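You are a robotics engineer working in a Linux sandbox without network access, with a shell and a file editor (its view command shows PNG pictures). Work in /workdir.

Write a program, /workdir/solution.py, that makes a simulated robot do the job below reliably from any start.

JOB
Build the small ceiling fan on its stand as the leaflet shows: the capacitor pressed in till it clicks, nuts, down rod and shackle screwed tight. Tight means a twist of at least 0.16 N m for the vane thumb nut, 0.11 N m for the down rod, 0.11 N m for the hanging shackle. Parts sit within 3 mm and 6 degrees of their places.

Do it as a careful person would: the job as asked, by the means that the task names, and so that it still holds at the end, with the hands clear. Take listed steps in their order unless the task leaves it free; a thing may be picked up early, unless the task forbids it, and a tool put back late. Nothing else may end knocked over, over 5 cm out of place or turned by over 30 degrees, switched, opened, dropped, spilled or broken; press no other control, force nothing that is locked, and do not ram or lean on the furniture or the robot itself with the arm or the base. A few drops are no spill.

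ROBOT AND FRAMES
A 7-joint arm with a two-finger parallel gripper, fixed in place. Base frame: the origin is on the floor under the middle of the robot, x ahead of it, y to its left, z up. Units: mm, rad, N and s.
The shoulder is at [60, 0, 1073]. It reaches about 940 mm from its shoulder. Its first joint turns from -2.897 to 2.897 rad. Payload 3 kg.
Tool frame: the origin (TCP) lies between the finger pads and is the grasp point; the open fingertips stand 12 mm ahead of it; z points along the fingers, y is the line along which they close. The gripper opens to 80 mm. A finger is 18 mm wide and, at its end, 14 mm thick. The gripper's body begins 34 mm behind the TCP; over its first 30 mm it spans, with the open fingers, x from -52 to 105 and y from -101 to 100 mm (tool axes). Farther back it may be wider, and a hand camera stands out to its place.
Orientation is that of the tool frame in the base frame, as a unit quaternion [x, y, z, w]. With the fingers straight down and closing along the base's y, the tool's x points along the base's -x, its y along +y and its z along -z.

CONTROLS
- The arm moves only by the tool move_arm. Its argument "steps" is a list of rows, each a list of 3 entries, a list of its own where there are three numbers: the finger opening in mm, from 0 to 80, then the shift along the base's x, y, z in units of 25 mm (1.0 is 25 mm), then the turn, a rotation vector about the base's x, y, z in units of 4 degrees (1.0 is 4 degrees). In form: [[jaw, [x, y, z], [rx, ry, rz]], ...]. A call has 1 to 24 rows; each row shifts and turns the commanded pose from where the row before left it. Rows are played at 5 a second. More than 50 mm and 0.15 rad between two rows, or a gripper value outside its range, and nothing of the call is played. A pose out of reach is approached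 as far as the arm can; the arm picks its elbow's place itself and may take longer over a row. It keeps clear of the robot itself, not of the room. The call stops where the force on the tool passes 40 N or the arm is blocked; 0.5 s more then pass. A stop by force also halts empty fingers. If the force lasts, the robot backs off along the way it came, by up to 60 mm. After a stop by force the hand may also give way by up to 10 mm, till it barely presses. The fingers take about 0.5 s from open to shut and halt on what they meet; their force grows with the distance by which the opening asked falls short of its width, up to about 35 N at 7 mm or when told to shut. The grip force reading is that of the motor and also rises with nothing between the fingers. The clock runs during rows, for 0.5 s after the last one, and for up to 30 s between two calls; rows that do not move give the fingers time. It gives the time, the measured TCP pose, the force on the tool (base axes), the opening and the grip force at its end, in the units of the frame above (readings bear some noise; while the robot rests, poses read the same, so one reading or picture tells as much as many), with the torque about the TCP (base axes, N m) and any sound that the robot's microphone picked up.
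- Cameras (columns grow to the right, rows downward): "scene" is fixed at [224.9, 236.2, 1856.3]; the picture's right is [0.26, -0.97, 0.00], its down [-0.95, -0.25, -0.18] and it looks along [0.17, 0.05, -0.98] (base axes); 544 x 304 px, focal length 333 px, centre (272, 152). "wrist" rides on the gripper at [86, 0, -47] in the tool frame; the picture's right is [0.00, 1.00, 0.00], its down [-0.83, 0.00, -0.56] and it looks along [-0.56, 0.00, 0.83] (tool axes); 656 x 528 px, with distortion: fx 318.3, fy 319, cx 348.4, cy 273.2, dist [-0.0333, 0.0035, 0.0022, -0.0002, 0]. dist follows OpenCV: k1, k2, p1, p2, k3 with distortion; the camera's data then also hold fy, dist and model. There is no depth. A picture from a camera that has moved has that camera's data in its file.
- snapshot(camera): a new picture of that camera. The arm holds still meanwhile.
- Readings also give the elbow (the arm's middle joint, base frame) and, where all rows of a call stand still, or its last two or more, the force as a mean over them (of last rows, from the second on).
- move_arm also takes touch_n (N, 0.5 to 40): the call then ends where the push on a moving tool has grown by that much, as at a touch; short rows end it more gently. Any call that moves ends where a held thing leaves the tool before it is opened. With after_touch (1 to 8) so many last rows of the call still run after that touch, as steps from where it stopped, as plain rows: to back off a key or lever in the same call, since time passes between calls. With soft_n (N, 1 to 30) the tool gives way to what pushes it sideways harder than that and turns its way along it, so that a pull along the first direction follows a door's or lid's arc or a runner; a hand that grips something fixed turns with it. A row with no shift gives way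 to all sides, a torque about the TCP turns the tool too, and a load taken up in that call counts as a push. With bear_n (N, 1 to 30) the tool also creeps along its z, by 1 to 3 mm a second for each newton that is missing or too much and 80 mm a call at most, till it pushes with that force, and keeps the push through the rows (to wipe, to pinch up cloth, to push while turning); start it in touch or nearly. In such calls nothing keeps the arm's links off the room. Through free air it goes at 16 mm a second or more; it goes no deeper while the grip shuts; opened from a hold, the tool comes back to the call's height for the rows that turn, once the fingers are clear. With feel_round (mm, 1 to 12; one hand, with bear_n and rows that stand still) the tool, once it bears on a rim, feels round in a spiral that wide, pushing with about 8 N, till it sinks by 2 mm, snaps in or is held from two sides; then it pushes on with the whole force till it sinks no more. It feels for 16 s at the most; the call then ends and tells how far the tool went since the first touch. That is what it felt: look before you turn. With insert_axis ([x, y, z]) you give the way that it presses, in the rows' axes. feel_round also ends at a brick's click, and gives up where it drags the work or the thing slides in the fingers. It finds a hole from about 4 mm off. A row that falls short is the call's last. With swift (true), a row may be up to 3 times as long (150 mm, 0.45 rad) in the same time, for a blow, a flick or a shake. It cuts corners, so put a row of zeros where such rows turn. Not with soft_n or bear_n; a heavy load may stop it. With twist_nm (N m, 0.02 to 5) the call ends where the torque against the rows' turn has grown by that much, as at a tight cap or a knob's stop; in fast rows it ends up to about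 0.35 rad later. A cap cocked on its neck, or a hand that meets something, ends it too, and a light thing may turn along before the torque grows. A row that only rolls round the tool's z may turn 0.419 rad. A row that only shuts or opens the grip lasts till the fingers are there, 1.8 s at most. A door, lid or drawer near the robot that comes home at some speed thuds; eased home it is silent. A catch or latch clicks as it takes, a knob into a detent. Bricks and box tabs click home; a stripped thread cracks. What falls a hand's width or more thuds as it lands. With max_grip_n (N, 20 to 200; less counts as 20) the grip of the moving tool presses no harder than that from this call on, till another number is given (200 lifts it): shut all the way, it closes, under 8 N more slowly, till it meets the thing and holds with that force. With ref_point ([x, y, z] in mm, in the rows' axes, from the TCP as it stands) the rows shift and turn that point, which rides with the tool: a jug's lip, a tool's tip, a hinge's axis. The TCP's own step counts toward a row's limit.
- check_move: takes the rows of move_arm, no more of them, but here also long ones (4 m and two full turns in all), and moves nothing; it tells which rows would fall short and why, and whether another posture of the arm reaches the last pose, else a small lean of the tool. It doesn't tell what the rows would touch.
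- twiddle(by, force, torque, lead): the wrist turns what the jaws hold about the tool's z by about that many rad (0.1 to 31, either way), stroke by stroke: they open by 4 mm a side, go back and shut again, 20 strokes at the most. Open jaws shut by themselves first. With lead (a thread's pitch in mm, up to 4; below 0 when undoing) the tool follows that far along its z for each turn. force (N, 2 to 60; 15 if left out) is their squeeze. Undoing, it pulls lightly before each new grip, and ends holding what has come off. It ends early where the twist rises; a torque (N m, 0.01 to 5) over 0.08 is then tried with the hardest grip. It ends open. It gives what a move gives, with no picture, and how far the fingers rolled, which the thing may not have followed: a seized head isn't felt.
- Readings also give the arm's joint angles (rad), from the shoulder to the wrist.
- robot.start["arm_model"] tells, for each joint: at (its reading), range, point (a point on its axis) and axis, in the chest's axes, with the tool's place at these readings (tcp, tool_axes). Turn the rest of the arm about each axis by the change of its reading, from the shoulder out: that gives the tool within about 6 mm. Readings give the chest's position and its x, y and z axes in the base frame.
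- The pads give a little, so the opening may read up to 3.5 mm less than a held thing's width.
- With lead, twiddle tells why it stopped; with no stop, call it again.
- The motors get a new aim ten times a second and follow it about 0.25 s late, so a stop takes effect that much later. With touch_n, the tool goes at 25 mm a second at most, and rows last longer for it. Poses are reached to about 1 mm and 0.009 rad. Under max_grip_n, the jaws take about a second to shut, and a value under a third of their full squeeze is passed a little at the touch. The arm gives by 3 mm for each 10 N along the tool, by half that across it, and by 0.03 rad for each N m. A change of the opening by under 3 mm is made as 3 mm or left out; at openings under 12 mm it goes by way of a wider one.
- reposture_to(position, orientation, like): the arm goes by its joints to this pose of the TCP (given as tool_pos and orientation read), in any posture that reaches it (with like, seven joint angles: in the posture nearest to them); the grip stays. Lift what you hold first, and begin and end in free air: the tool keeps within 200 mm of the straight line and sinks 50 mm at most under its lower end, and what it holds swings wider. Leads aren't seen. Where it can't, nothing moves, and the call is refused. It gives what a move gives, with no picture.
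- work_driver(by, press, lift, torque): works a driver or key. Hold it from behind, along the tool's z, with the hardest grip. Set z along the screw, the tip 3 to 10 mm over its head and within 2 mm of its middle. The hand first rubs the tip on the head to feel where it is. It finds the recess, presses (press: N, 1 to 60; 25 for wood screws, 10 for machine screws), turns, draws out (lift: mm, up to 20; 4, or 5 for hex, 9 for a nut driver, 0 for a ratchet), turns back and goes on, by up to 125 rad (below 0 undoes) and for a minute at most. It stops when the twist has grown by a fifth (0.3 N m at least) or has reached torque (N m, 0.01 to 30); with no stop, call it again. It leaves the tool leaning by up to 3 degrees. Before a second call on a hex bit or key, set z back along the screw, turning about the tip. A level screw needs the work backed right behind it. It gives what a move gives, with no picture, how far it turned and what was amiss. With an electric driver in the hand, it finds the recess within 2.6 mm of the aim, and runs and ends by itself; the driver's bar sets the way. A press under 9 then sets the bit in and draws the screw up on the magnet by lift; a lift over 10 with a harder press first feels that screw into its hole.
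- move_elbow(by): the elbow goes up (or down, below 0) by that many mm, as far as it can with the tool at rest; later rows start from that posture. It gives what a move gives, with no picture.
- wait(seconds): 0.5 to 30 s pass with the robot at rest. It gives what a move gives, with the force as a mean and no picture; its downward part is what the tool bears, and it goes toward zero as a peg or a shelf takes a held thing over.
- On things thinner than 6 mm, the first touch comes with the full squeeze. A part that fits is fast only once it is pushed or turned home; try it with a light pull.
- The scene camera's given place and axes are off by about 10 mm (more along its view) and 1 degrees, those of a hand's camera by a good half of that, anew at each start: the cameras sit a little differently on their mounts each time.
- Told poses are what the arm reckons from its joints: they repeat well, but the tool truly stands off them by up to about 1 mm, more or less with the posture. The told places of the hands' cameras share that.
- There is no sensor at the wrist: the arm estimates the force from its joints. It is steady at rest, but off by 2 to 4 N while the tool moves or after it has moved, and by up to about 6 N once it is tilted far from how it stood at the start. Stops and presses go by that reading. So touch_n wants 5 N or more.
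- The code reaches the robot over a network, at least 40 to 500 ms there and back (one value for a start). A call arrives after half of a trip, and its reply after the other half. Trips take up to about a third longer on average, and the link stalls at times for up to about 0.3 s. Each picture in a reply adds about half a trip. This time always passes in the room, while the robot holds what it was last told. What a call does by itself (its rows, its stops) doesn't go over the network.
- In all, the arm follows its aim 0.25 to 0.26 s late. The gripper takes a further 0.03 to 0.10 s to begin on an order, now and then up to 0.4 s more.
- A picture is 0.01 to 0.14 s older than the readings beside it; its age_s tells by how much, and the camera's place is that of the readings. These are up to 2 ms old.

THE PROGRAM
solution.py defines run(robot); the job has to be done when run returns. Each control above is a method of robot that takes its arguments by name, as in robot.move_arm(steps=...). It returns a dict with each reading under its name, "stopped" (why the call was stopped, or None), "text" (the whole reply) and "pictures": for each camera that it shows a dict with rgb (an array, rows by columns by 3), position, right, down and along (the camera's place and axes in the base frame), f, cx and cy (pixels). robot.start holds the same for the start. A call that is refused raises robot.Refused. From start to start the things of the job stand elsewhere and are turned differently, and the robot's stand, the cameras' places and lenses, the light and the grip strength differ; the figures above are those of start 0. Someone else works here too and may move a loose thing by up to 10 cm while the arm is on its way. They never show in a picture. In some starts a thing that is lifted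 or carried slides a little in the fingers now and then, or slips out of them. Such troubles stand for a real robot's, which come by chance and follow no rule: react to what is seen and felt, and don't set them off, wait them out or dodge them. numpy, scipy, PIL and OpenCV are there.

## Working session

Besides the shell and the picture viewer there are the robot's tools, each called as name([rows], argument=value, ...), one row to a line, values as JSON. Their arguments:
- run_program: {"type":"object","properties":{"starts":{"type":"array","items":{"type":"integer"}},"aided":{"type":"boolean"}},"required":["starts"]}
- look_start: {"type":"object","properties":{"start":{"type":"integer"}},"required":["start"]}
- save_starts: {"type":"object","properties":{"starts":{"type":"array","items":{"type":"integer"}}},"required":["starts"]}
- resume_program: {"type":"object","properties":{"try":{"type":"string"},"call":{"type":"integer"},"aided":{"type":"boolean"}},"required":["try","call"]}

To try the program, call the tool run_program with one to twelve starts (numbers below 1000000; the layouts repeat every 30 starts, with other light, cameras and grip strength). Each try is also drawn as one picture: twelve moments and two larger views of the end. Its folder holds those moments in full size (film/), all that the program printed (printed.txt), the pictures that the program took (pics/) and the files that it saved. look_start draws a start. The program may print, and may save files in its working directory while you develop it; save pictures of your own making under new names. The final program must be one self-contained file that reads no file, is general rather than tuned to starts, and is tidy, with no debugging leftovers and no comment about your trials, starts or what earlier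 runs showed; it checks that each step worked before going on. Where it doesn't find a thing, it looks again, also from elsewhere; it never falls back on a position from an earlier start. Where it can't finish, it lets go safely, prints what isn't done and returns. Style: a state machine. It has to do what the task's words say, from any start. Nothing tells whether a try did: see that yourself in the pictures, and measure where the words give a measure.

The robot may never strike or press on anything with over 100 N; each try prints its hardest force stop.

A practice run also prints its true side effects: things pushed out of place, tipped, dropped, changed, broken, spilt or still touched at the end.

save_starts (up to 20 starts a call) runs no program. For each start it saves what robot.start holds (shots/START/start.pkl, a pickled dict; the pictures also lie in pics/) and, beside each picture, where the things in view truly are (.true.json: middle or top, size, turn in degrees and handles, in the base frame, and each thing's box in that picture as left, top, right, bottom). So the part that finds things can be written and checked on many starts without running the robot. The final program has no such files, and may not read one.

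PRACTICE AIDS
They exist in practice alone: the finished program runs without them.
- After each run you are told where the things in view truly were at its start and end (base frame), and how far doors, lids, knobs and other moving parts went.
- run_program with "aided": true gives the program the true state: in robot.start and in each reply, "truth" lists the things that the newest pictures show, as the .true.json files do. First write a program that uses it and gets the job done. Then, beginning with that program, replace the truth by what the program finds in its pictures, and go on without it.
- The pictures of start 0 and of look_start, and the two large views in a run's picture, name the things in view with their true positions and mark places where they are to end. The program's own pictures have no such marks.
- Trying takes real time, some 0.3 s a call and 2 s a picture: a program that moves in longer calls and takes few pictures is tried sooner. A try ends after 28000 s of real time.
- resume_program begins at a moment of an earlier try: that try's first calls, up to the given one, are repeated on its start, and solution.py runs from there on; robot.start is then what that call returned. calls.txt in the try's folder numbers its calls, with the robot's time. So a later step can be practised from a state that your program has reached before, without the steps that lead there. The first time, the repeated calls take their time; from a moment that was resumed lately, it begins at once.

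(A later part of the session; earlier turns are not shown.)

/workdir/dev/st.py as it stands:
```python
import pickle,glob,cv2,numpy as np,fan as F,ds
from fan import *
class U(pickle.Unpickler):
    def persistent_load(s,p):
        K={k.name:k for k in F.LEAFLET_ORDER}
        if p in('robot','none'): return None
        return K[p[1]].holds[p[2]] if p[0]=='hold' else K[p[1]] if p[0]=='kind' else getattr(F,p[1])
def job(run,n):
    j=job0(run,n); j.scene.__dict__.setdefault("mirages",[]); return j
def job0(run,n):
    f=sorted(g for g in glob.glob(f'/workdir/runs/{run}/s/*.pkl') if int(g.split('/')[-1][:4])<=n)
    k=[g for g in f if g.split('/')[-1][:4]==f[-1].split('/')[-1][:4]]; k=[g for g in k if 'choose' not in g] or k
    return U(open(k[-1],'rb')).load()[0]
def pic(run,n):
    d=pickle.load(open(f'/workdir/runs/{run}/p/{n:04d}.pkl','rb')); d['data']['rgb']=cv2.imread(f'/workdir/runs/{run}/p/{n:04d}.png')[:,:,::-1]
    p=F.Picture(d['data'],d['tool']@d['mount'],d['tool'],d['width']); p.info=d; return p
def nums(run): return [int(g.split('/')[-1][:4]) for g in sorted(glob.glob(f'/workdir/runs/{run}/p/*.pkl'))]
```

```bash
cd /workdir; cat src/90_job.py; cat dev/t42.py
```

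```text
# ------------------------------------------------------------------- the part in the hand

def seen_grip(kind, grip, picture):
    """The grip as a picture shows it, allowing for a slide between the pads, and the score."""
    tool, shape = picture.tool, kind.shape

    def fit(frame, along_view, twist):
        middle = place(frame, shape.middle)
        view, closing = unit(tool[:3, 3] - picture.eye), tool[:3, 1]
        axes = np.c_[np.cross(closing, view), closing, view]
        return refine(shape, frame, [picture], spring((1, 1, along_view), (0.002, twist, 0.002), axes, tool[:3, 3] - middle))

    frame, score = fit(tool @ inverse(grip), 0.03, 0.003)
    if score < 0.5 or length((frame @ grip - tool)[:3, 3]) > 2.2:
        slides = grid(np.arange(-12, 13, 1.5), [0.0], np.arange(-6, 19, 1.5))
        frames = tool @ pose(slides, about(Y, np.arange(-30, 31, 3) * DEG)[:, None]) @ inverse(grip)
        rough = match(shape, frames[:, 0, :3, :3], place(frames, shape.middle[None])[..., 0, :], [picture], 1.0)
        fits = [fit(start, 0.5, 0.03) for start in [frame, *frames.reshape(-1, 4, 4)[np.argsort(-rough.ravel())[:5]]]]
        frame, score = max(fits, key=lambda found: found[1])
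    return inverse(frame) @ tool, score


# ---------------------------------------------------------------------- the state machine

State = enum.Enum("State", "FIND_FAN SURVEY DRAW_NEAR CHOOSE SEEK INSPECT TAKE SET_ASIDE FIT PRESS TIGHTEN CHECK "
                           "RECOVER REGAIN REVIEW LEAVE END")


class Job:
    """Each state is the method of the same name, which does one step and gives the next state."""

    MOST_SETBACKS, MOST_STEPS = 25, 400
    HOVER = 10.0

    def __init__(self, robot):
        self.arm, self.scene = Arm(robot), Scene()
        self.kinematics, self.lookout = self.arm.kinematics, Lookout(self.arm, self.scene)
        self.move, self.setbacks, self.searches = None, 0, 0
        self.surveyed, self.unsure = False, False

    def run(self, state=State.FIND_FAN):
        for step in itertools.count():
            if state is State.END:
                return
            if state is not State.LEAVE and (self.setbacks > self.MOST_SETBACKS or step > self.MOST_STEPS):
                state = State.LEAVE
            try:
                state = getattr(self, state.name.lower())()
            except (Trouble, self.arm.robot.Refused) as trouble:
                self.set_back(f"{state.name.lower()}: {trouble}")
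                state = State.END if state is State.LEAVE else State.RECOVER

    def set_back(self, what):
        print(what)
        self.setbacks += 1

    def find_fan(self):
        self.lookout.find_motor()
        self.lookout.measure_motor()
        self.lookout.find_boards()
        return State.SURVEY

    def survey(self):
        self.lookout.survey_boards()
        self.surveyed = True
        return State.DRAW_NEAR

    def draw_near(self):
        """Draw the stand a little nearer by the motor's middle stud, if its threads are out of easy reach."""
        arm, scene = self.arm, self.scene
        shift = nearer_place(self.kinematics, scene)
        if shift.any():
            heights = scene.heights()
            tool = upright_pose(self.kinematics, scene.motor[:3, 3] + 16 * Z, heights, 22)[0]
            arm.opening = 22.0
            arm.travel(raised(tool, 20), heights)
            if arm.follow([tool], 3.0, touch_n=8):
                arm.grip(0)
                arm.follow([pose(shift) @ arm.tool], 3.0)
                scene.move_motor(pose((arm.position - tool[:3, 3]) * (1, 1, 0)) @ scene.motor)
                arm.grip(22)
            arm.follow([raised(arm.tool, 30)])
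            self.lookout.follow_motor()
        return State.CHOOSE

    def choose(self):
        """Pick the next move, by the leaflet's order."""
        scene = self.scene
        kind = next((kind for kind in LEAFLET_ORDER if scene.free_seats(kind)), None)
        if kind is None:
            return State.REVIEW
        if scene.missing() and (scene.lost_at or not self.searches):
            return State.SEEK
        self.move = next_move(self.kinematics, scene, kind)
        if self.move is not None:
            return State.TAKE if self.move.part.inspected else State.INSPECT
        self.set_back(f"no {kind.name} can be taken")
        self.setbacks += 4
        for part in scene.of_kind(kind):
            if part.seat is None:
                self.lookout.inspect(part)
        return State.SEEK if kind in scene.missing() else State.CHOOSE

    def seek(self):
        """Look for the missing parts: where they were last, then farther and farther afield."""
        scene, motor = self.scene, self.scene.motor[:3, 3]
        self.searches += 1
        afield = place(pose(motor, about(Z, self.searches)), np.vstack([300 * heading(circle(6)), 560 * heading(circle(10))]))
        places = [*scene.lost_at[::-1], motor, *(board[:3, 3] for board in scene.boards), *self.lookout.within_reach(afield)]
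        for centre in places:
            self.lookout.survey(np.r_[centre[:2], TABLE], LEAFLET_ORDER)
            if not scene.missing():
                break
        else:
            scene.mirages = []
        scene.lost_at = []
        return State.CHOOSE

    def inspect(self):
        self.lookout.inspect(self.move.part)
        return State.CHOOSE

    def take(self):
        arm, scene, move = self.arm, self.scene, self.move
        part, hold = move.part, move.hold
        part.frame, part.inspected = move.tool @ inverse(move.grip), False
        arm.opening = hold.opening
        arm.travel(raised(backed(hold, move.tool, 15), 25), scene.heights())
        frame, score = scene.glimpse(part, arm.picture())
        tool = pose(place(frame, move.grip[:3, 3]), frame[:3, :3] @ move.grip[:3, :3])
        if score < 0.7 * part.kind.least_score or length((tool - move.tool)[:3, 3]) > 4:
            self.set_back(f"the {part.kind.name} is not where it was")
            scene.failed.append(move.tool)
            return State.CHOOSE
        part.frame = frame
        if arm.follow([backed(hold, tool, 15), tool], 3.0, touch_n=8):
            arm.settle(tool)
        short = (inverse(tool) @ arm.tool)[:3, 3]
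        if length(short) < 3.5:
            arm.grip(0)
            if -4.5 < arm.width - hold.width < 2.5 and arm.width > hold.width / 3:
                move.grip = move.grip @ pose(short * (1, 0, 1))
                arm.load, arm.least_width = place(inverse(move.grip), part.kind.shape.surface(4.0)), arm.width / 3
                arm.follow([raised(arm.tool, 20)], 8.0)
                return State.SET_ASIDE if move.seat is None else State.FIT
        self.set_back(f"the fingers did not get hold of the {part.kind.name}")
        scene.failed.append(move.tool)
        self.let_go()
        return State.CHOOSE

    def let_go(self):
        """Open the fingers and draw them off the part."""
        arm, move = self.arm, self.move
        if arm.load is not None:
            move.part.frame = arm.tool @ inverse(move.grip)
        arm.grip(move.hold.opening)
        off = backed(move.hold, arm.tool, 15)
        arm.follow([off, raised(off, 15)], 8.0)

    def look_at_load(self):
        """Measure the part in the hand. Gives the picture, and whether the part has slid."""
        arm, move = self.arm, self.move
        picture = arm.picture()
        grip, score = seen_grip(move.part.kind, move.grip, picture)
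        change = inverse(move.grip) @ grip
        if score < 0.3:
            return picture, False
        move.grip, arm.load = grip, place(inverse(grip), move.part.kind.shape.surface(4.0))
        return picture, length(change[:3, 3]) > 2.5 or length(turn_vector(change[:3, :3])) > 4 * DEG

    def replan(self, asides):
        """Choose anew where the held part goes. If nothing else will do, it goes back to where it lay."""
        move = self.move
        planner = Planner(self.kinematics, self.scene, move.part, self.scene.free_seats(move.part.kind)[0]
                          if move.seat is None else move.seat)
        moves = (planner.complete(move.hold, move.grip[None], np.zeros(1), move.tool[None], aside) for aside in asides)
        back = dataclasses.replace(move, goal=move.tool @ inverse(move.grip), seat=None)
        self.move = next(filter(None, moves), back)
        return State.SET_ASIDE if self.move.seat is None else State.FIT

    def set_aside(self):
        arm, move = self.arm, self.move
        arm.travel(raised(move.goal @ move.grip, self.HOVER + 5), self.scene.heights(move.part))
        arm.sink(self.HOVER + 10, 5)
        self.let_go()
        return State.REGAIN if self.unsure else State.CHOOSE

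    def fit(self):
        """Hold the part over its seat, line the two up by a picture of both, and put it on."""
        arm, scene, move = self.arm, self.scene, self.move
        part, kind = move.part, move.part.kind
        seat = scene.seat(kind, move.seat)
        over = raised(move.goal, seat[2, 3] + kind.entry + self.HOVER - move.goal[2, 3])
        for _ in range(3):
            sides = over @ move.grip @ pose([kind.peek * Y, -kind.peek * Y])
            arm.travel(sides[length(sides[:, :3, 3] - self.kinematics.shoulder).argmin()], scene.heights(part))
            picture, slid = self.look_at_load()
            if slid:
                self.set_back(f"the {kind.name} has slid in the fingers")
                return self.replan((False, True))
            aim = self.carrier_shift(picture) @ over @ move.grip
            arm.follow([aim] if kind.peek else [], 10.0)
            arm.settle(raised(aim, 4 - self.HOVER))
            if self.put_on(seat):
                break
            self.set_back(f"the {kind.name} did not go on")
            arm.follow([over @ move.grip], 5.0)
        else:
            self.unsure = True
            return self.replan((True,))
        if kind.snaps and not part.fast:
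            self.set_back("the capacitor went in without a click: it is upside down")
            arm.follow([over @ move.grip], 5.0)
            move.grip, part.lettering = spun(kind.shape, pose(), X, np.pi) @ move.grip, 100.0
            return self.replan((True,))
        self.let_go()
        part.seat = move.seat
        return State.TIGHTEN if kind.thread else State.CHECK

    def carrier_shift(self, picture):
        """How far to the side the rod, or else the motor, shows from where it is reckoned to be."""
        scene, part = self.scene, self.move.part
        carriers = [(MOTOR, scene.motor, NEARLY_THERE)]
        if part.kind.carrier is ROD:
            rod = scene.seat(RODS, 0)
            view = stood(unit(picture.eye - place(rod, 160 * Z)))
            carriers.insert(0, (ROD, rod, spring((1, 1, 0.03), (1e-5,) * 3, view)))
        bodies = [*scene.bodies(part), (part.kind.shape, self.arm.tool @ inverse(self.move.grip))]
        for shape, frame, stiffness in carriers:
            seen, score = refine(shape, frame, [picture], stiffness, [body for body in bodies if body[0] is not shape])
            if score > 0.3:
                return raised(seen, (frame - seen)[2, 3]) @ inverse(frame)
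        raise Trouble("the fan is not where it was")

    def height_over(self, seat):
        return (self.arm.tool @ inverse(self.move.grip) - seat)[2, 3]

    def put_on(self, seat):
        """Lower the held part onto its seat, and feel round where it sticks. Tells whether it went on."""
        arm, move, kind = self.arm, self.move, self.move.part.kind
        if kind.snaps:
            arm.sink(self.height_over(seat) + 9, 24, 1.0)
            move.part.fast = arm.heard("snap")
            if not move.part.fast and self.height_over(seat) > 2:
                arm.feel_round(28)
                move.part.fast = arm.heard("snap")
            return move.part.fast or self.height_over(seat) < 2
        lowest = (move.goal - seat)[2, 3] if kind.slides else kind.rest - 4
        gone_on = kind.entry - 12 if kind.slides else min(kind.rest + 4, (kind.entry + kind.rest) / 2)
        arm.sink(self.height_over(seat) - lowest, 10 if kind.slides else 6, 3.0 if kind.slides else 1.5)
        if self.height_over(seat) > gone_on:
            arm.feel_round(8)
            if lowest < self.height_over(seat) < kind.entry - 2:
                arm.sink(self.height_over(seat) - lowest, 8)
        return self.height_over(seat) < gone_on

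    def press(self):
        """Push the capacitor home with the shut fingers."""
        arm, part, heights = self.arm, self.move.part, self.scene.heights()
        top = place(part.frame, 36 * Z)
        arm.opening = 0.0
        arm.travel(upright_pose(self.kinematics, top + 20 * Z, heights, 0)[0], heights)
        arm.sink(22, 25, 1.0)
        part.fast = part.fast or arm.heard("snap")
        arm.follow([raised(arm.tool, 20)])
        self.setbacks += 1
        return State.CHECK

    def tighten(self):
        """Screw the part down from straight above until it is tight.

        The twist asked has a margin, which is lessened if the fingers slip before they reach it.
        """
        arm, scene, part = self.arm, self.scene, self.move.part
        kind, thread = part.kind, part.kind.thread
        torque = thread.tight + max(0.12 - 0.025 * part.tightenings, 0.05)
        part.tightenings += 1
        yaws = circle(24) if kind.round else bearing(part.frame[:3, 0]) + circle(kind.symmetry)
        arm.opening = kind.holds[0].opening
        tool = upright_pose(self.kinematics, part.frame[:3, 3] + thread.height * Z, scene.heights(part), arm.opening, yaws)[0]
        arm.travel(raised(tool, 25), scene.heights())
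        if arm.follow([tool], 3.0, touch_n=8):
            arm.settle(tool)
            lowest = scene.seat(kind, part.seat)[2, 3] + thread.height - 3
            for _ in range(4):
                if not part.fast and arm.position[2] > lowest:
                    part.fast = arm.twiddle(thread, torque)
        arm.follow([raised(arm.tool, 25)], 8.0)
        return State.CHECK

    def check(self):
        """See that the part sits in its place; if it does not, go back to the step that it needs."""
        scene, part = self.scene, self.move.part
        kind, frame = part.kind, self.lookout.on_fan(part)
        if frame is None:
            self.set_back(f"the {kind.name} does not show on its seat")
            scene.forget(part)
            return State.REGAIN
        seat = scene.seat(kind, part.seat)
        offset = (inverse(seat) @ frame)[:3, 3]
        on_axis, down = length(offset[:2]) < 2.5, offset[2] < 2
        if on_axis and down and (part.fast or not (kind.thread or kind.snaps)):
            part.frame, part.done, self.searches = pose(seat[:3, 3], levelled(frame)[:3, :3]), True, 1
            return State.CHOOSE
        self.set_back(f"the {kind.name} is not home")
        part.frame, part.fast = frame, False
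        if on_axis and kind.thread and offset[2] < kind.rest + 2.5:
            return State.TIGHTEN
        if on_axis and kind.snaps and not down and offset[2] < kind.entry + 1:
            return State.PRESS
        part.seat = None
        return State.CHOOSE

    def recover(self):
        """After a trouble: get the hand clear, and put down what it holds."""
        arm, scene, move = self.arm, self.scene, self.move
        self.unsure = True
        if move is not None and arm.opening == 0:
            scene.failed.append(move.tool)
        if arm.load is None and arm.opening == 0:
            arm.grip(min(arm.width + 9, 80))
            if move is not None and move.part in scene.loose():
                move.part.frame = arm.tool @ inverse(move.grip)
                if move.seat is not None and length((move.part.frame - move.goal)[:2, 3]) < 10:
                    move.part.seat = move.seat
                else:
                    scene.forget(move.part)
        arm.follow([raised(arm.tool, 40)], 10.0)
        arm.unwind(TABLE + 450)
        if arm.load is not None:
            return self.replan((True,))
        return State.REGAIN if self.surveyed else State.FIND_FAN

    def regain(self):
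        """After a trouble: see again where the fan and the loose parts are."""
        scene = self.scene
        self.lookout.follow_motor()
        self.unsure = False
        if self.move is not None and self.move.part in scene.parts and self.move.part.seat is not None:
            return State.CHECK
        if not scene.lost_at:
            self.lookout.survey(scene.boards[1][:3, 3], LEAFLET_ORDER)
        return State.CHOOSE

    def review(self):
        """See the finished fan from three sides: all that can be seen has to be in its place still."""
        scene = self.scene
        pictures = self.lookout.look(scene.motor[:3, 3] + 60 * Z, 330, [(110, 40), (180, 40), (-110, 40)], scene.heights())
        for part in scene.parts:
            scores = [scene.glimpse(part, picture)[1] for picture in scene.in_view(part, pictures)]
            part.done &= max(scores, default=1.0) > 0.6 * part.kind.least_score
        return State.LEAVE

    def leave(self):
        """Put down what is held, take the hand clear, and tell what is not done."""
        arm, scene = self.arm, self.scene
        for kind in LEAFLET_ORDER:
            if wanting := len(kind.seats) - sum(part.done for part in scene.of_kind(kind)):
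                print(f"not done: {wanting} x {kind.name}")
        if arm.load is not None:
            self.replan((True,))
            self.set_aside()
        if scene.motor is not None:
            facing = bearing(scene.motor[:3, 3] - self.kinematics.shoulder)
            arm.travel(pose(self.kinematics.shoulder + 400 * heading(facing) + 50 * Z, pointing_down(facing)),
                       scene.heights(wary=True))
        return State.END


def run(robot):
    Job(robot).run()
from st import *
import time
run='023_start33'
J=job(run,470); S=J.scene; K=J.kinematics; p=S.of_kind(SHACKLES)[0]; k=SHACKLES
H=S.heights(p)
def pinches(part):
    shape=part.kind.shape
    points=place(part.frame,shape.surface(3.0))-part.middle
    yaw,way,lean=grid(circle(12)/2,circle(24),np.arange(0,59,7)*DEG).T
    axes=pointing_down(yaw,heading(way)*lean[:,None])
    axes=axes[np.abs(axes[:,2,1])<0.3]
    out=[]
    for R in axes:
        q=points@R
        for x in np.arange(q[:,0].min()+3,q[:,0].max(),7):
            slab=q[np.abs(q[:,0]-x)<11]
            for depth in (7,11,16):
                tip=slab[:,2].min()+depth
                pad=slab[(np.abs(slab[:,0]-x)<9)&(slab[:,2]<tip)]
                if len(pad)<8: continue
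                lo,hi=pad[:,1].min(),pad[:,1].max()
                if np.ptp(slab[slab[:,2]<tip+2,1])>hi-lo+1.5 or not 10<hi-lo<65: continue
                a,b=pad[pad[:,1]<lo+.8].mean(0),pad[pad[:,1]>hi-.8].mean(0)
                out.append((pose(part.middle+R@(x,(lo+hi)/2,tip-12),R),hi-lo,length((a-b)[[0,2]])/(hi-lo),depth))
    return out
t=time.time(); o=pinches(p); print(len(o),time.time()-t)
T=np.array([a[0] for a in o]); W=np.array([a[1:] for a in o]); T=np.concatenate([T,T@pose(axes=about(Z,np.pi))]); W=np.vstack([W,W])
j,ok=K.postures(T); l,w=K.links(j); m=K.reach-length(w-K.shoulder); ok&=K.at_ease(j,w,.1,2)
print(ok.sum())
for i in np.flatnonzero(ok)[np.argsort(-m[ok])][:400]:
    r=room(T[i:i+1],W[i,0]+9,H)[0]
    if r>=0: print(m[i].round(1),W[i],(inverse(p.frame)@T[i])[:3,3],(inverse(p.frame)@T[i])[:3,1],np.degrees(yaw_and_lean(T[i])[1]).round(),j[i])
```

```bash
cd /workdir/dev; cat ed.py st.py wrap.py; cat fz.py; cat t39.py; cat bases.py; cat sum.sh
```

```text
def sub(f,a,b,n=1):
    f='/workdir/src/'+f; s=open(f).read(); assert s.count(a)>=1,(f,a); open(f,'w').write(s.replace(a,b,n))
def between(f,a,b,new):
    f='/workdir/src/'+f; s=open(f).read(); i=s.index(a); j=s.index(b,i); open(f,'w').write(s[:i]+new+s[j:])
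import pickle,glob,cv2,numpy as np,fan as F,ds
from fan import *
class U(pickle.Unpickler):
    def persistent_load(s,p):
        K={k.name:k for k in F.LEAFLET_ORDER}
        if p in('robot','none'): return None
        return K[p[1]].holds[p[2]] if p[0]=='hold' else K[p[1]] if p[0]=='kind' else getattr(F,p[1])
def job(run,n):
    j=job0(run,n); j.scene.__dict__.setdefault("mirages",[]); return j
def job0(run,n):
    f=sorted(g for g in glob.glob(f'/workdir/runs/{run}/s/*.pkl') if int(g.split('/')[-1][:4])<=n)
    k=[g for g in f if g.split('/')[-1][:4]==f[-1].split('/')[-1][:4]]; k=[g for g in k if 'choose' not in g] or k
    return U(open(k[-1],'rb')).load()[0]
def pic(run,n):
    d=pickle.load(open(f'/workdir/runs/{run}/p/{n:04d}.pkl','rb')); d['data']['rgb']=cv2.imread(f'/workdir/runs/{run}/p/{n:04d}.png')[:,:,::-1]
    p=F.Picture(d['data'],d['tool']@d['mount'],d['tool'],d['width']); p.info=d; return p
def nums(run): return [int(g.split('/')[-1][:4]) for g in sorted(glob.glob(f'/workdir/runs/{run}/p/*.pkl'))]
import pickle,sys,traceback,time,os,glob
class _P(pickle.Pickler):
    def persistent_id(s,o):
        if o is s.robot: return 'robot'
        if isinstance(o,Picture): return 'none'
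        if isinstance(o,Hold): return [('hold',k.name,i) for k in LEAFLET_ORDER for i,h in enumerate(k.holds) if h is o][0]
        if isinstance(o,Kind): return ('kind',o.name)
        if isinstance(o,type) and globals().get(o.__name__) is o and o.__module__==Job.__module__: return ('g',o.__name__)
class _U(pickle.Unpickler):
    def persistent_load(s,p):
        K={k.name:k for k in LEAFLET_ORDER}
        if p=='robot': return s.robot
        if p=='none': return None
        return K[p[1]].holds[p[2]] if p[0]=='hold' else K[p[1]] if p[0]=='kind' else globals()[p[1]]
class _R:
    def __init__(s,r): s.r=r; s.start=r.start; s.Refused=r.Refused; s.n=0; s.t=0; s.truth={}; s.pics=0; s.state=''; s.last=r.start
    def __getattr__(s,name):
        f=getattr(s.r,name)
        def g(**k):
            o=f(**k); s.n+=1; s.t=o.get('time',s.t); s.last=o
            if name=='snapshot':
                if o.get('truth') is not None: s.truth=o['truth']
                if k['camera']=='wrist':
                    d=dict(o['pictures']['wrist']); rgb=d.pop('rgb'); cv2.imwrite('p/%04d.png'%s.n,rgb[:,:,::-1])
                    a=s.job.arm; pickle.dump(dict(data=d,tool=pose(-a.camera_offset)@a.told_tool(o['pictures']['wrist']),mount=a.mount,width=a.width,state=s.state,truth=o.get('truth')),open('p/%04d.pkl'%s.n,'wb'))
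            else:
                ex=[l for l in o['text'].split('\n') if not l.startswith(('chest','elbow','joint','time','tool_pos','orient','force','mean force','torque','width','gripper_force','stops so')) and l.strip()]
                opt={a:b for a,b in k.items() if a!='steps'}
                if name=='move_elbow': print('    .%d elbow'%s.n)
                elif ex or opt: print('    .%d %s'%(s.n,name[:4]),opt or '','p',np.round(o['tool_pos'],1),'F',np.round(o['force'],1),'T%.2f'%o['torque'][2],'w',o['width'],'j3 %.2f j7 %.2f'%(o['joint angles'][2],o['joint angles'][6]),' | '.join(l.split('; the commanded')[0].replace('the force on the tool changed by as much as was asked','touch').replace('the twist at the wrist rose to the torque asked for','TIGHT') for l in ex)[:200])
            return o
        return g
def _spy(name,show):
    f=globals()[name]
    def g(*a,**k):
        r=f(*a,**k); show(r,*a,**k); return r
    globals()[name]=g
def _deg(T): return np.degrees(turn_vector(T[:3,:3])).round(1)
def run(robot):
    sys.stdout=open("log.txt","w",buffering=1); np.set_printoptions(precision=2,suppress=True,linewidth=220)
    os.makedirs('p',exist_ok=True); os.makedirs('s',exist_ok=True)
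    R=_R(robot); state=State.FIND_FAN
    if robot.start['time']>1:
        f=open('/workdir/dev/resume.txt').read().strip(); u=_U(open(f,'rb')); u.robot=R; job,name,R.n=u.load(); state=State[name.upper()]
        job.arm.read(robot.start); print('RESUMED',f,name)
    else:
        job=Job(R); pickle.dump({k:v for k,v in robot.start.items() if k!='pictures'},open('start.pkl','wb'))
    R.job=job
    _spy('seen_grip',lambda r,k,g,p: print('    grip: part moved in hand',(inverse(r[0])@g)[:3,3],_deg(inverse(r[0])@g),'score %.2f'%r[1]))
    def ref(r,shape,frame,pics,st=None,*a,**k):
        if (st is ABOUT_THERE or st is NEARLY_THERE or shape is ROD and R.state=='fit' and a) and R.state in('take','fit','check'): print('    seen',R.state,place(r[0],shape.middle)-place(frame,shape.middle),_deg(r[0]@inverse(frame)),'score %.2f'%r[1])
    _spy('refine',ref)
    of=Lookout.on_fan
    def on_fan(s,part):
        f=of(s,part)
        if f is not None: e=inverse(s.scene.seat(part.kind,part.seat))@f; print('    on fan',e[:3,3],'tilt %.1f'%np.degrees(tilt(e)))
        return f
    Lookout.on_fan=on_fan
    def wrap_state(name):
        f=getattr(Job,name)
        def g(s):
            if R.state and name=='set_aside' and R.state=='leave': return f(s)
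            R.state=name; m=s.move
            p=_P(open('s/%04d_%s.pkl'%(R.n,name),'wb')); p.robot=R; p.dump((s,name,R.n)); del p
            d=''
            if m is not None and name in('inspect','take','fit','set_aside','tighten','check'):
                d='%s %s t%.0f'%(m.part.kind.name,m.part.middle.round(),np.degrees(tilt(m.part.frame)))
                if name=='take': d+=' H%d lean %.0f/%.0f cost %.1f seat %s let %.0f'%(m.part.kind.holds.index(m.hold),*[np.degrees(length(yaw_and_lean(T)[1])) for T in (m.tool,m.goal@m.grip)],m.cost,m.seat,m.part.lettering)
            if name!='choose': print('%d t=%.0f cpu=%.0f %s %s'%(R.n,R.t,time.process_time(),name.upper(),d))
            return f(s)
        setattr(Job,name,g)
    for st in State:
        if st is not State.END: wrap_state(st.name.lower())
    sb=Job.set_back
    Job.set_back=lambda s,w: sb(s,'!! '+w)
    if os.path.exists('/workdir/dev/hook.py'): exec(open('/workdir/dev/hook.py').read(),globals()|locals())
    try: job.run(state)
    except Exception: traceback.print_exc(file=sys.stdout)
    import resource
    msg='END setbacks %d calls %d cpu %.0f MB %.0f done %d'%(job.setbacks,R.n,time.process_time(),resource.getrusage(0).ru_maxrss/1e3,sum(p.done for p in job.scene.parts))
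    print(msg); print(msg,file=sys.__stdout__)
import sys,time,pickle,numpy as np,fan as F
B=pickle.load(open('/workdir/dev/bases.pkl','rb')); KN={k.name:k for k in F.LEAFLET_ORDER}
def scene(s):
    c=B[s]; S=F.Scene()
    for a in ('motor','boards','pegs','leaflets','table','clutter'): setattr(S,a,c[a])
    S.parts=[F.Part(KN[n],f.copy()) for n,f in c['parts']]; return S,c['kin']
def drop(S,p,rng,goal):
    k=p.kind; H=S.heights(p); fl=S.floor(upper=True); pts=k.shape.surface(4.)
    for _ in range(500):
        c=p.middle+(goal-p.middle)*rng.random()+rng.normal(0,25,3)
        w=rng.choice(3,p={F.NUTS:(.4,.5,.1),F.CAPACITORS:(.05,.05,.9),F.RODS:(0,0,1),F.MOTOR_CANOPIES:(.8,0,.2),F.SLEEVES:(.4,0,.6),F.CEILING_CANOPIES:(.5,.5,0),F.SHACKLES:(0,0,1),F.VANES:(1,0,0)}[k])
        ax=F.stood([F.Z,-F.Z,F.heading(rng.random()*6.28)][w]) if w else F.about(F.Z,rng.random()*6.28)
        if k is F.VANES: ax=F.about(F.Z,rng.normal(0,.4))@p.frame[:3,:3]
        f=F.pose(c,ax)@F.pose(-k.shape.middle); f=F.raised(f,-fl.gap(F.place(f,pts),0))
        q=F.place(f,pts); m=F.place(f,k.shape.middle)
        if H.gap(q,2)>-.5 and np.ptp(fl.under(q))<(13 if k.shape.radius>40 else 1) and F.length((m-F.np.array([60,0,0]))[:2])>450: p.frame=f; return 'DROP(%.0f,%.0f,%.0f t%.0f)'%(*m,np.degrees(F.tilt(f)))
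    return 'nodrop'
def play(s,seed=None,hook=None):
    S,K=scene(s); t=time.time(); rng=np.random.default_rng(seed)
    sh=F.nearer_place(K,S); S.move_motor(F.pose(sh)@S.motor); out=['shift %.0f'%F.length(sh)]
    for k in F.LEAFLET_ORDER:
        n=0; dropped=seed is None or rng.random()<.3
        while S.free_seats(k) and any(p.kind is k for p in S.loose()):
            m=F.next_move(K,S,k); n+=1
            if m is None or n>10:
                out.append('**FAIL %s**'%k.name)
                if hook: hook(S,K,k)
                S.parts=[p for p in S.parts if p.kind is not k or p.seat is not None]; break
            p=m.part; lean=lambda T:np.degrees(F.length(F.yaw_and_lean(T)[1]))
            if not dropped and m.seat is not None and rng.random()<(.4 if len(S.free_seats(k))>1 else 1):
                dropped=True; out.append(p.kind.name[:3]+drop(S,p,rng,m.goal[:3,3])); continue
            if m.seat is None or m.cost>6 or max(lean(m.tool),lean(m.goal@m.grip))>30:
                out.append('%s%s%s %.0f/%.0f'%(p.kind.name[:3],'' if m.hold is p.kind.holds[0] else 'H%d'%p.kind.holds.index(m.hold),'' if m.seat is not None else '>(%.0f,%.0f,%.0f t%.0f)'%(*F.place(m.goal,p.kind.shape.middle),np.degrees(F.tilt(m.goal))),lean(m.tool),lean(m.goal@m.grip)))
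            p.seat=m.seat; p.frame=m.goal if m.seat is None else S.seat(p.kind,m.seat)
    print(s,seed,'%.0fs'%(time.time()-t),' | '.join(out),flush=True)
if __name__=='__main__':
    part,seed=int(sys.argv[1]),(int(sys.argv[2]) if len(sys.argv)>2 else None)
    for s in sorted(B)[part::2]: play(s,None if seed is None else seed*100+s)
from st import *
import sys
def show(m): e=inverse(CAMERA_MOUNT)@m; return np.r_[e[:3,3],np.degrees(turn_vector(e[:3,:3]))].round(2)
for run in sorted(g.split('/')[-1] for g in glob.glob('../runs/02[123]_*')):
    n0=int(sorted(glob.glob(f'../runs/{run}/s/*survey.pkl'))[0].split('/')[-1][:4])
    J=job(run,n0); S=J.scene; P=[pic(run,n) for n in nums(run) if n<=n0]
    for p in P: p.camera=p.tool@J.arm.mount
    sc=[Evidence(MOTOR,S.motor,[p],(),2).score() for p in P]
    f,s=calibrate(MOTOR,S.motor,P,(8,6,4,3,2,2)); f,s=calibrate(MOTOR,f,P,(4,3,2,2))
    print(run,show(J.arm.mount),np.round(sc,2),'\n           ',show(inverse(P[0].tool)@P[0].camera),np.round([Evidence(MOTOR,f,[p],(),2).score() for p in P],2),(f-S.motor)[:2,3])
# gather base scenes for the offline planner
import sc,st,glob,pickle,numpy as np,fan as F,t16
out={}; START=pickle.load(open('../runs/022_start51/start.pkl','rb'))
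def pack(S,arm,L):
    S.clutter=np.zeros((0,3)); L.map_table(L.within_reach(F.patch(S.motor[:3,3],700,5,[F.TABLE]))); S.mark_pegs()
    return dict(motor=S.motor,boards=S.boards,pegs=S.pegs,leaflets=S.leaflets,table=S.table,clutter=S.clutter,parts=[(p.kind.name,p.frame) for p in S.parts],kin=F.Kinematics(START))
for s in sc.starts():
    d=sc.load(s); S=sc.scene(d); arm=F.Arm(t16.R(d)); L=F.Lookout(arm,S)
    L.overviews=[F.Picture(p['data'],p['tool']@d['scene']['mount'],p['tool'],p['width']) for p in d['pics'] if p['tag']=='over']
    out[s]=pack(S,arm,L)
for r in sorted(glob.glob('/workdir/runs/0[2-9]*')):
    f=glob.glob(r+'/s/*draw_near.pkl'); run=r.split('/')[-1]
    if not f: continue
    j=st.job(run,int(f[0].split('/')[-1][:4])); L=j.lookout
    L.overviews=[st.pic(run,n) for n in st.nums(run)[:3]]
    for p in L.overviews: p.camera=p.tool@j.arm.mount
    s=int(run.split('start')[1])%30
    if s==24:
        j.scene.parts+=[F.Part(F.NUTS,None)]*(len(j.scene.of_kind(F.NUTS))<3); p=j.scene.of_kind(F.NUTS)[-1]; p.frame=F.pose((894.5,95.1,747.8),F.about(F.Y,.3))@F.pose(-F.NUT.middle)
    out[s]=pack(j.scene,j.arm,L)
pickle.dump(out,open('bases.pkl','wb')); print(sorted(out),[len(v['table']) for v in out.values()])
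#!/bin/bash
# summary of runs with prefix $1
for d in /workdir/runs/$1_*; do echo "== $(basename $d) $(tail -1 $d/log.txt | cut -c1-100)"; grep -h "^!!\|^not done\|Error\|crack\|thud" $d/log.txt | cut -c1-130 | uniq -c | head -${2:-14}; done
```

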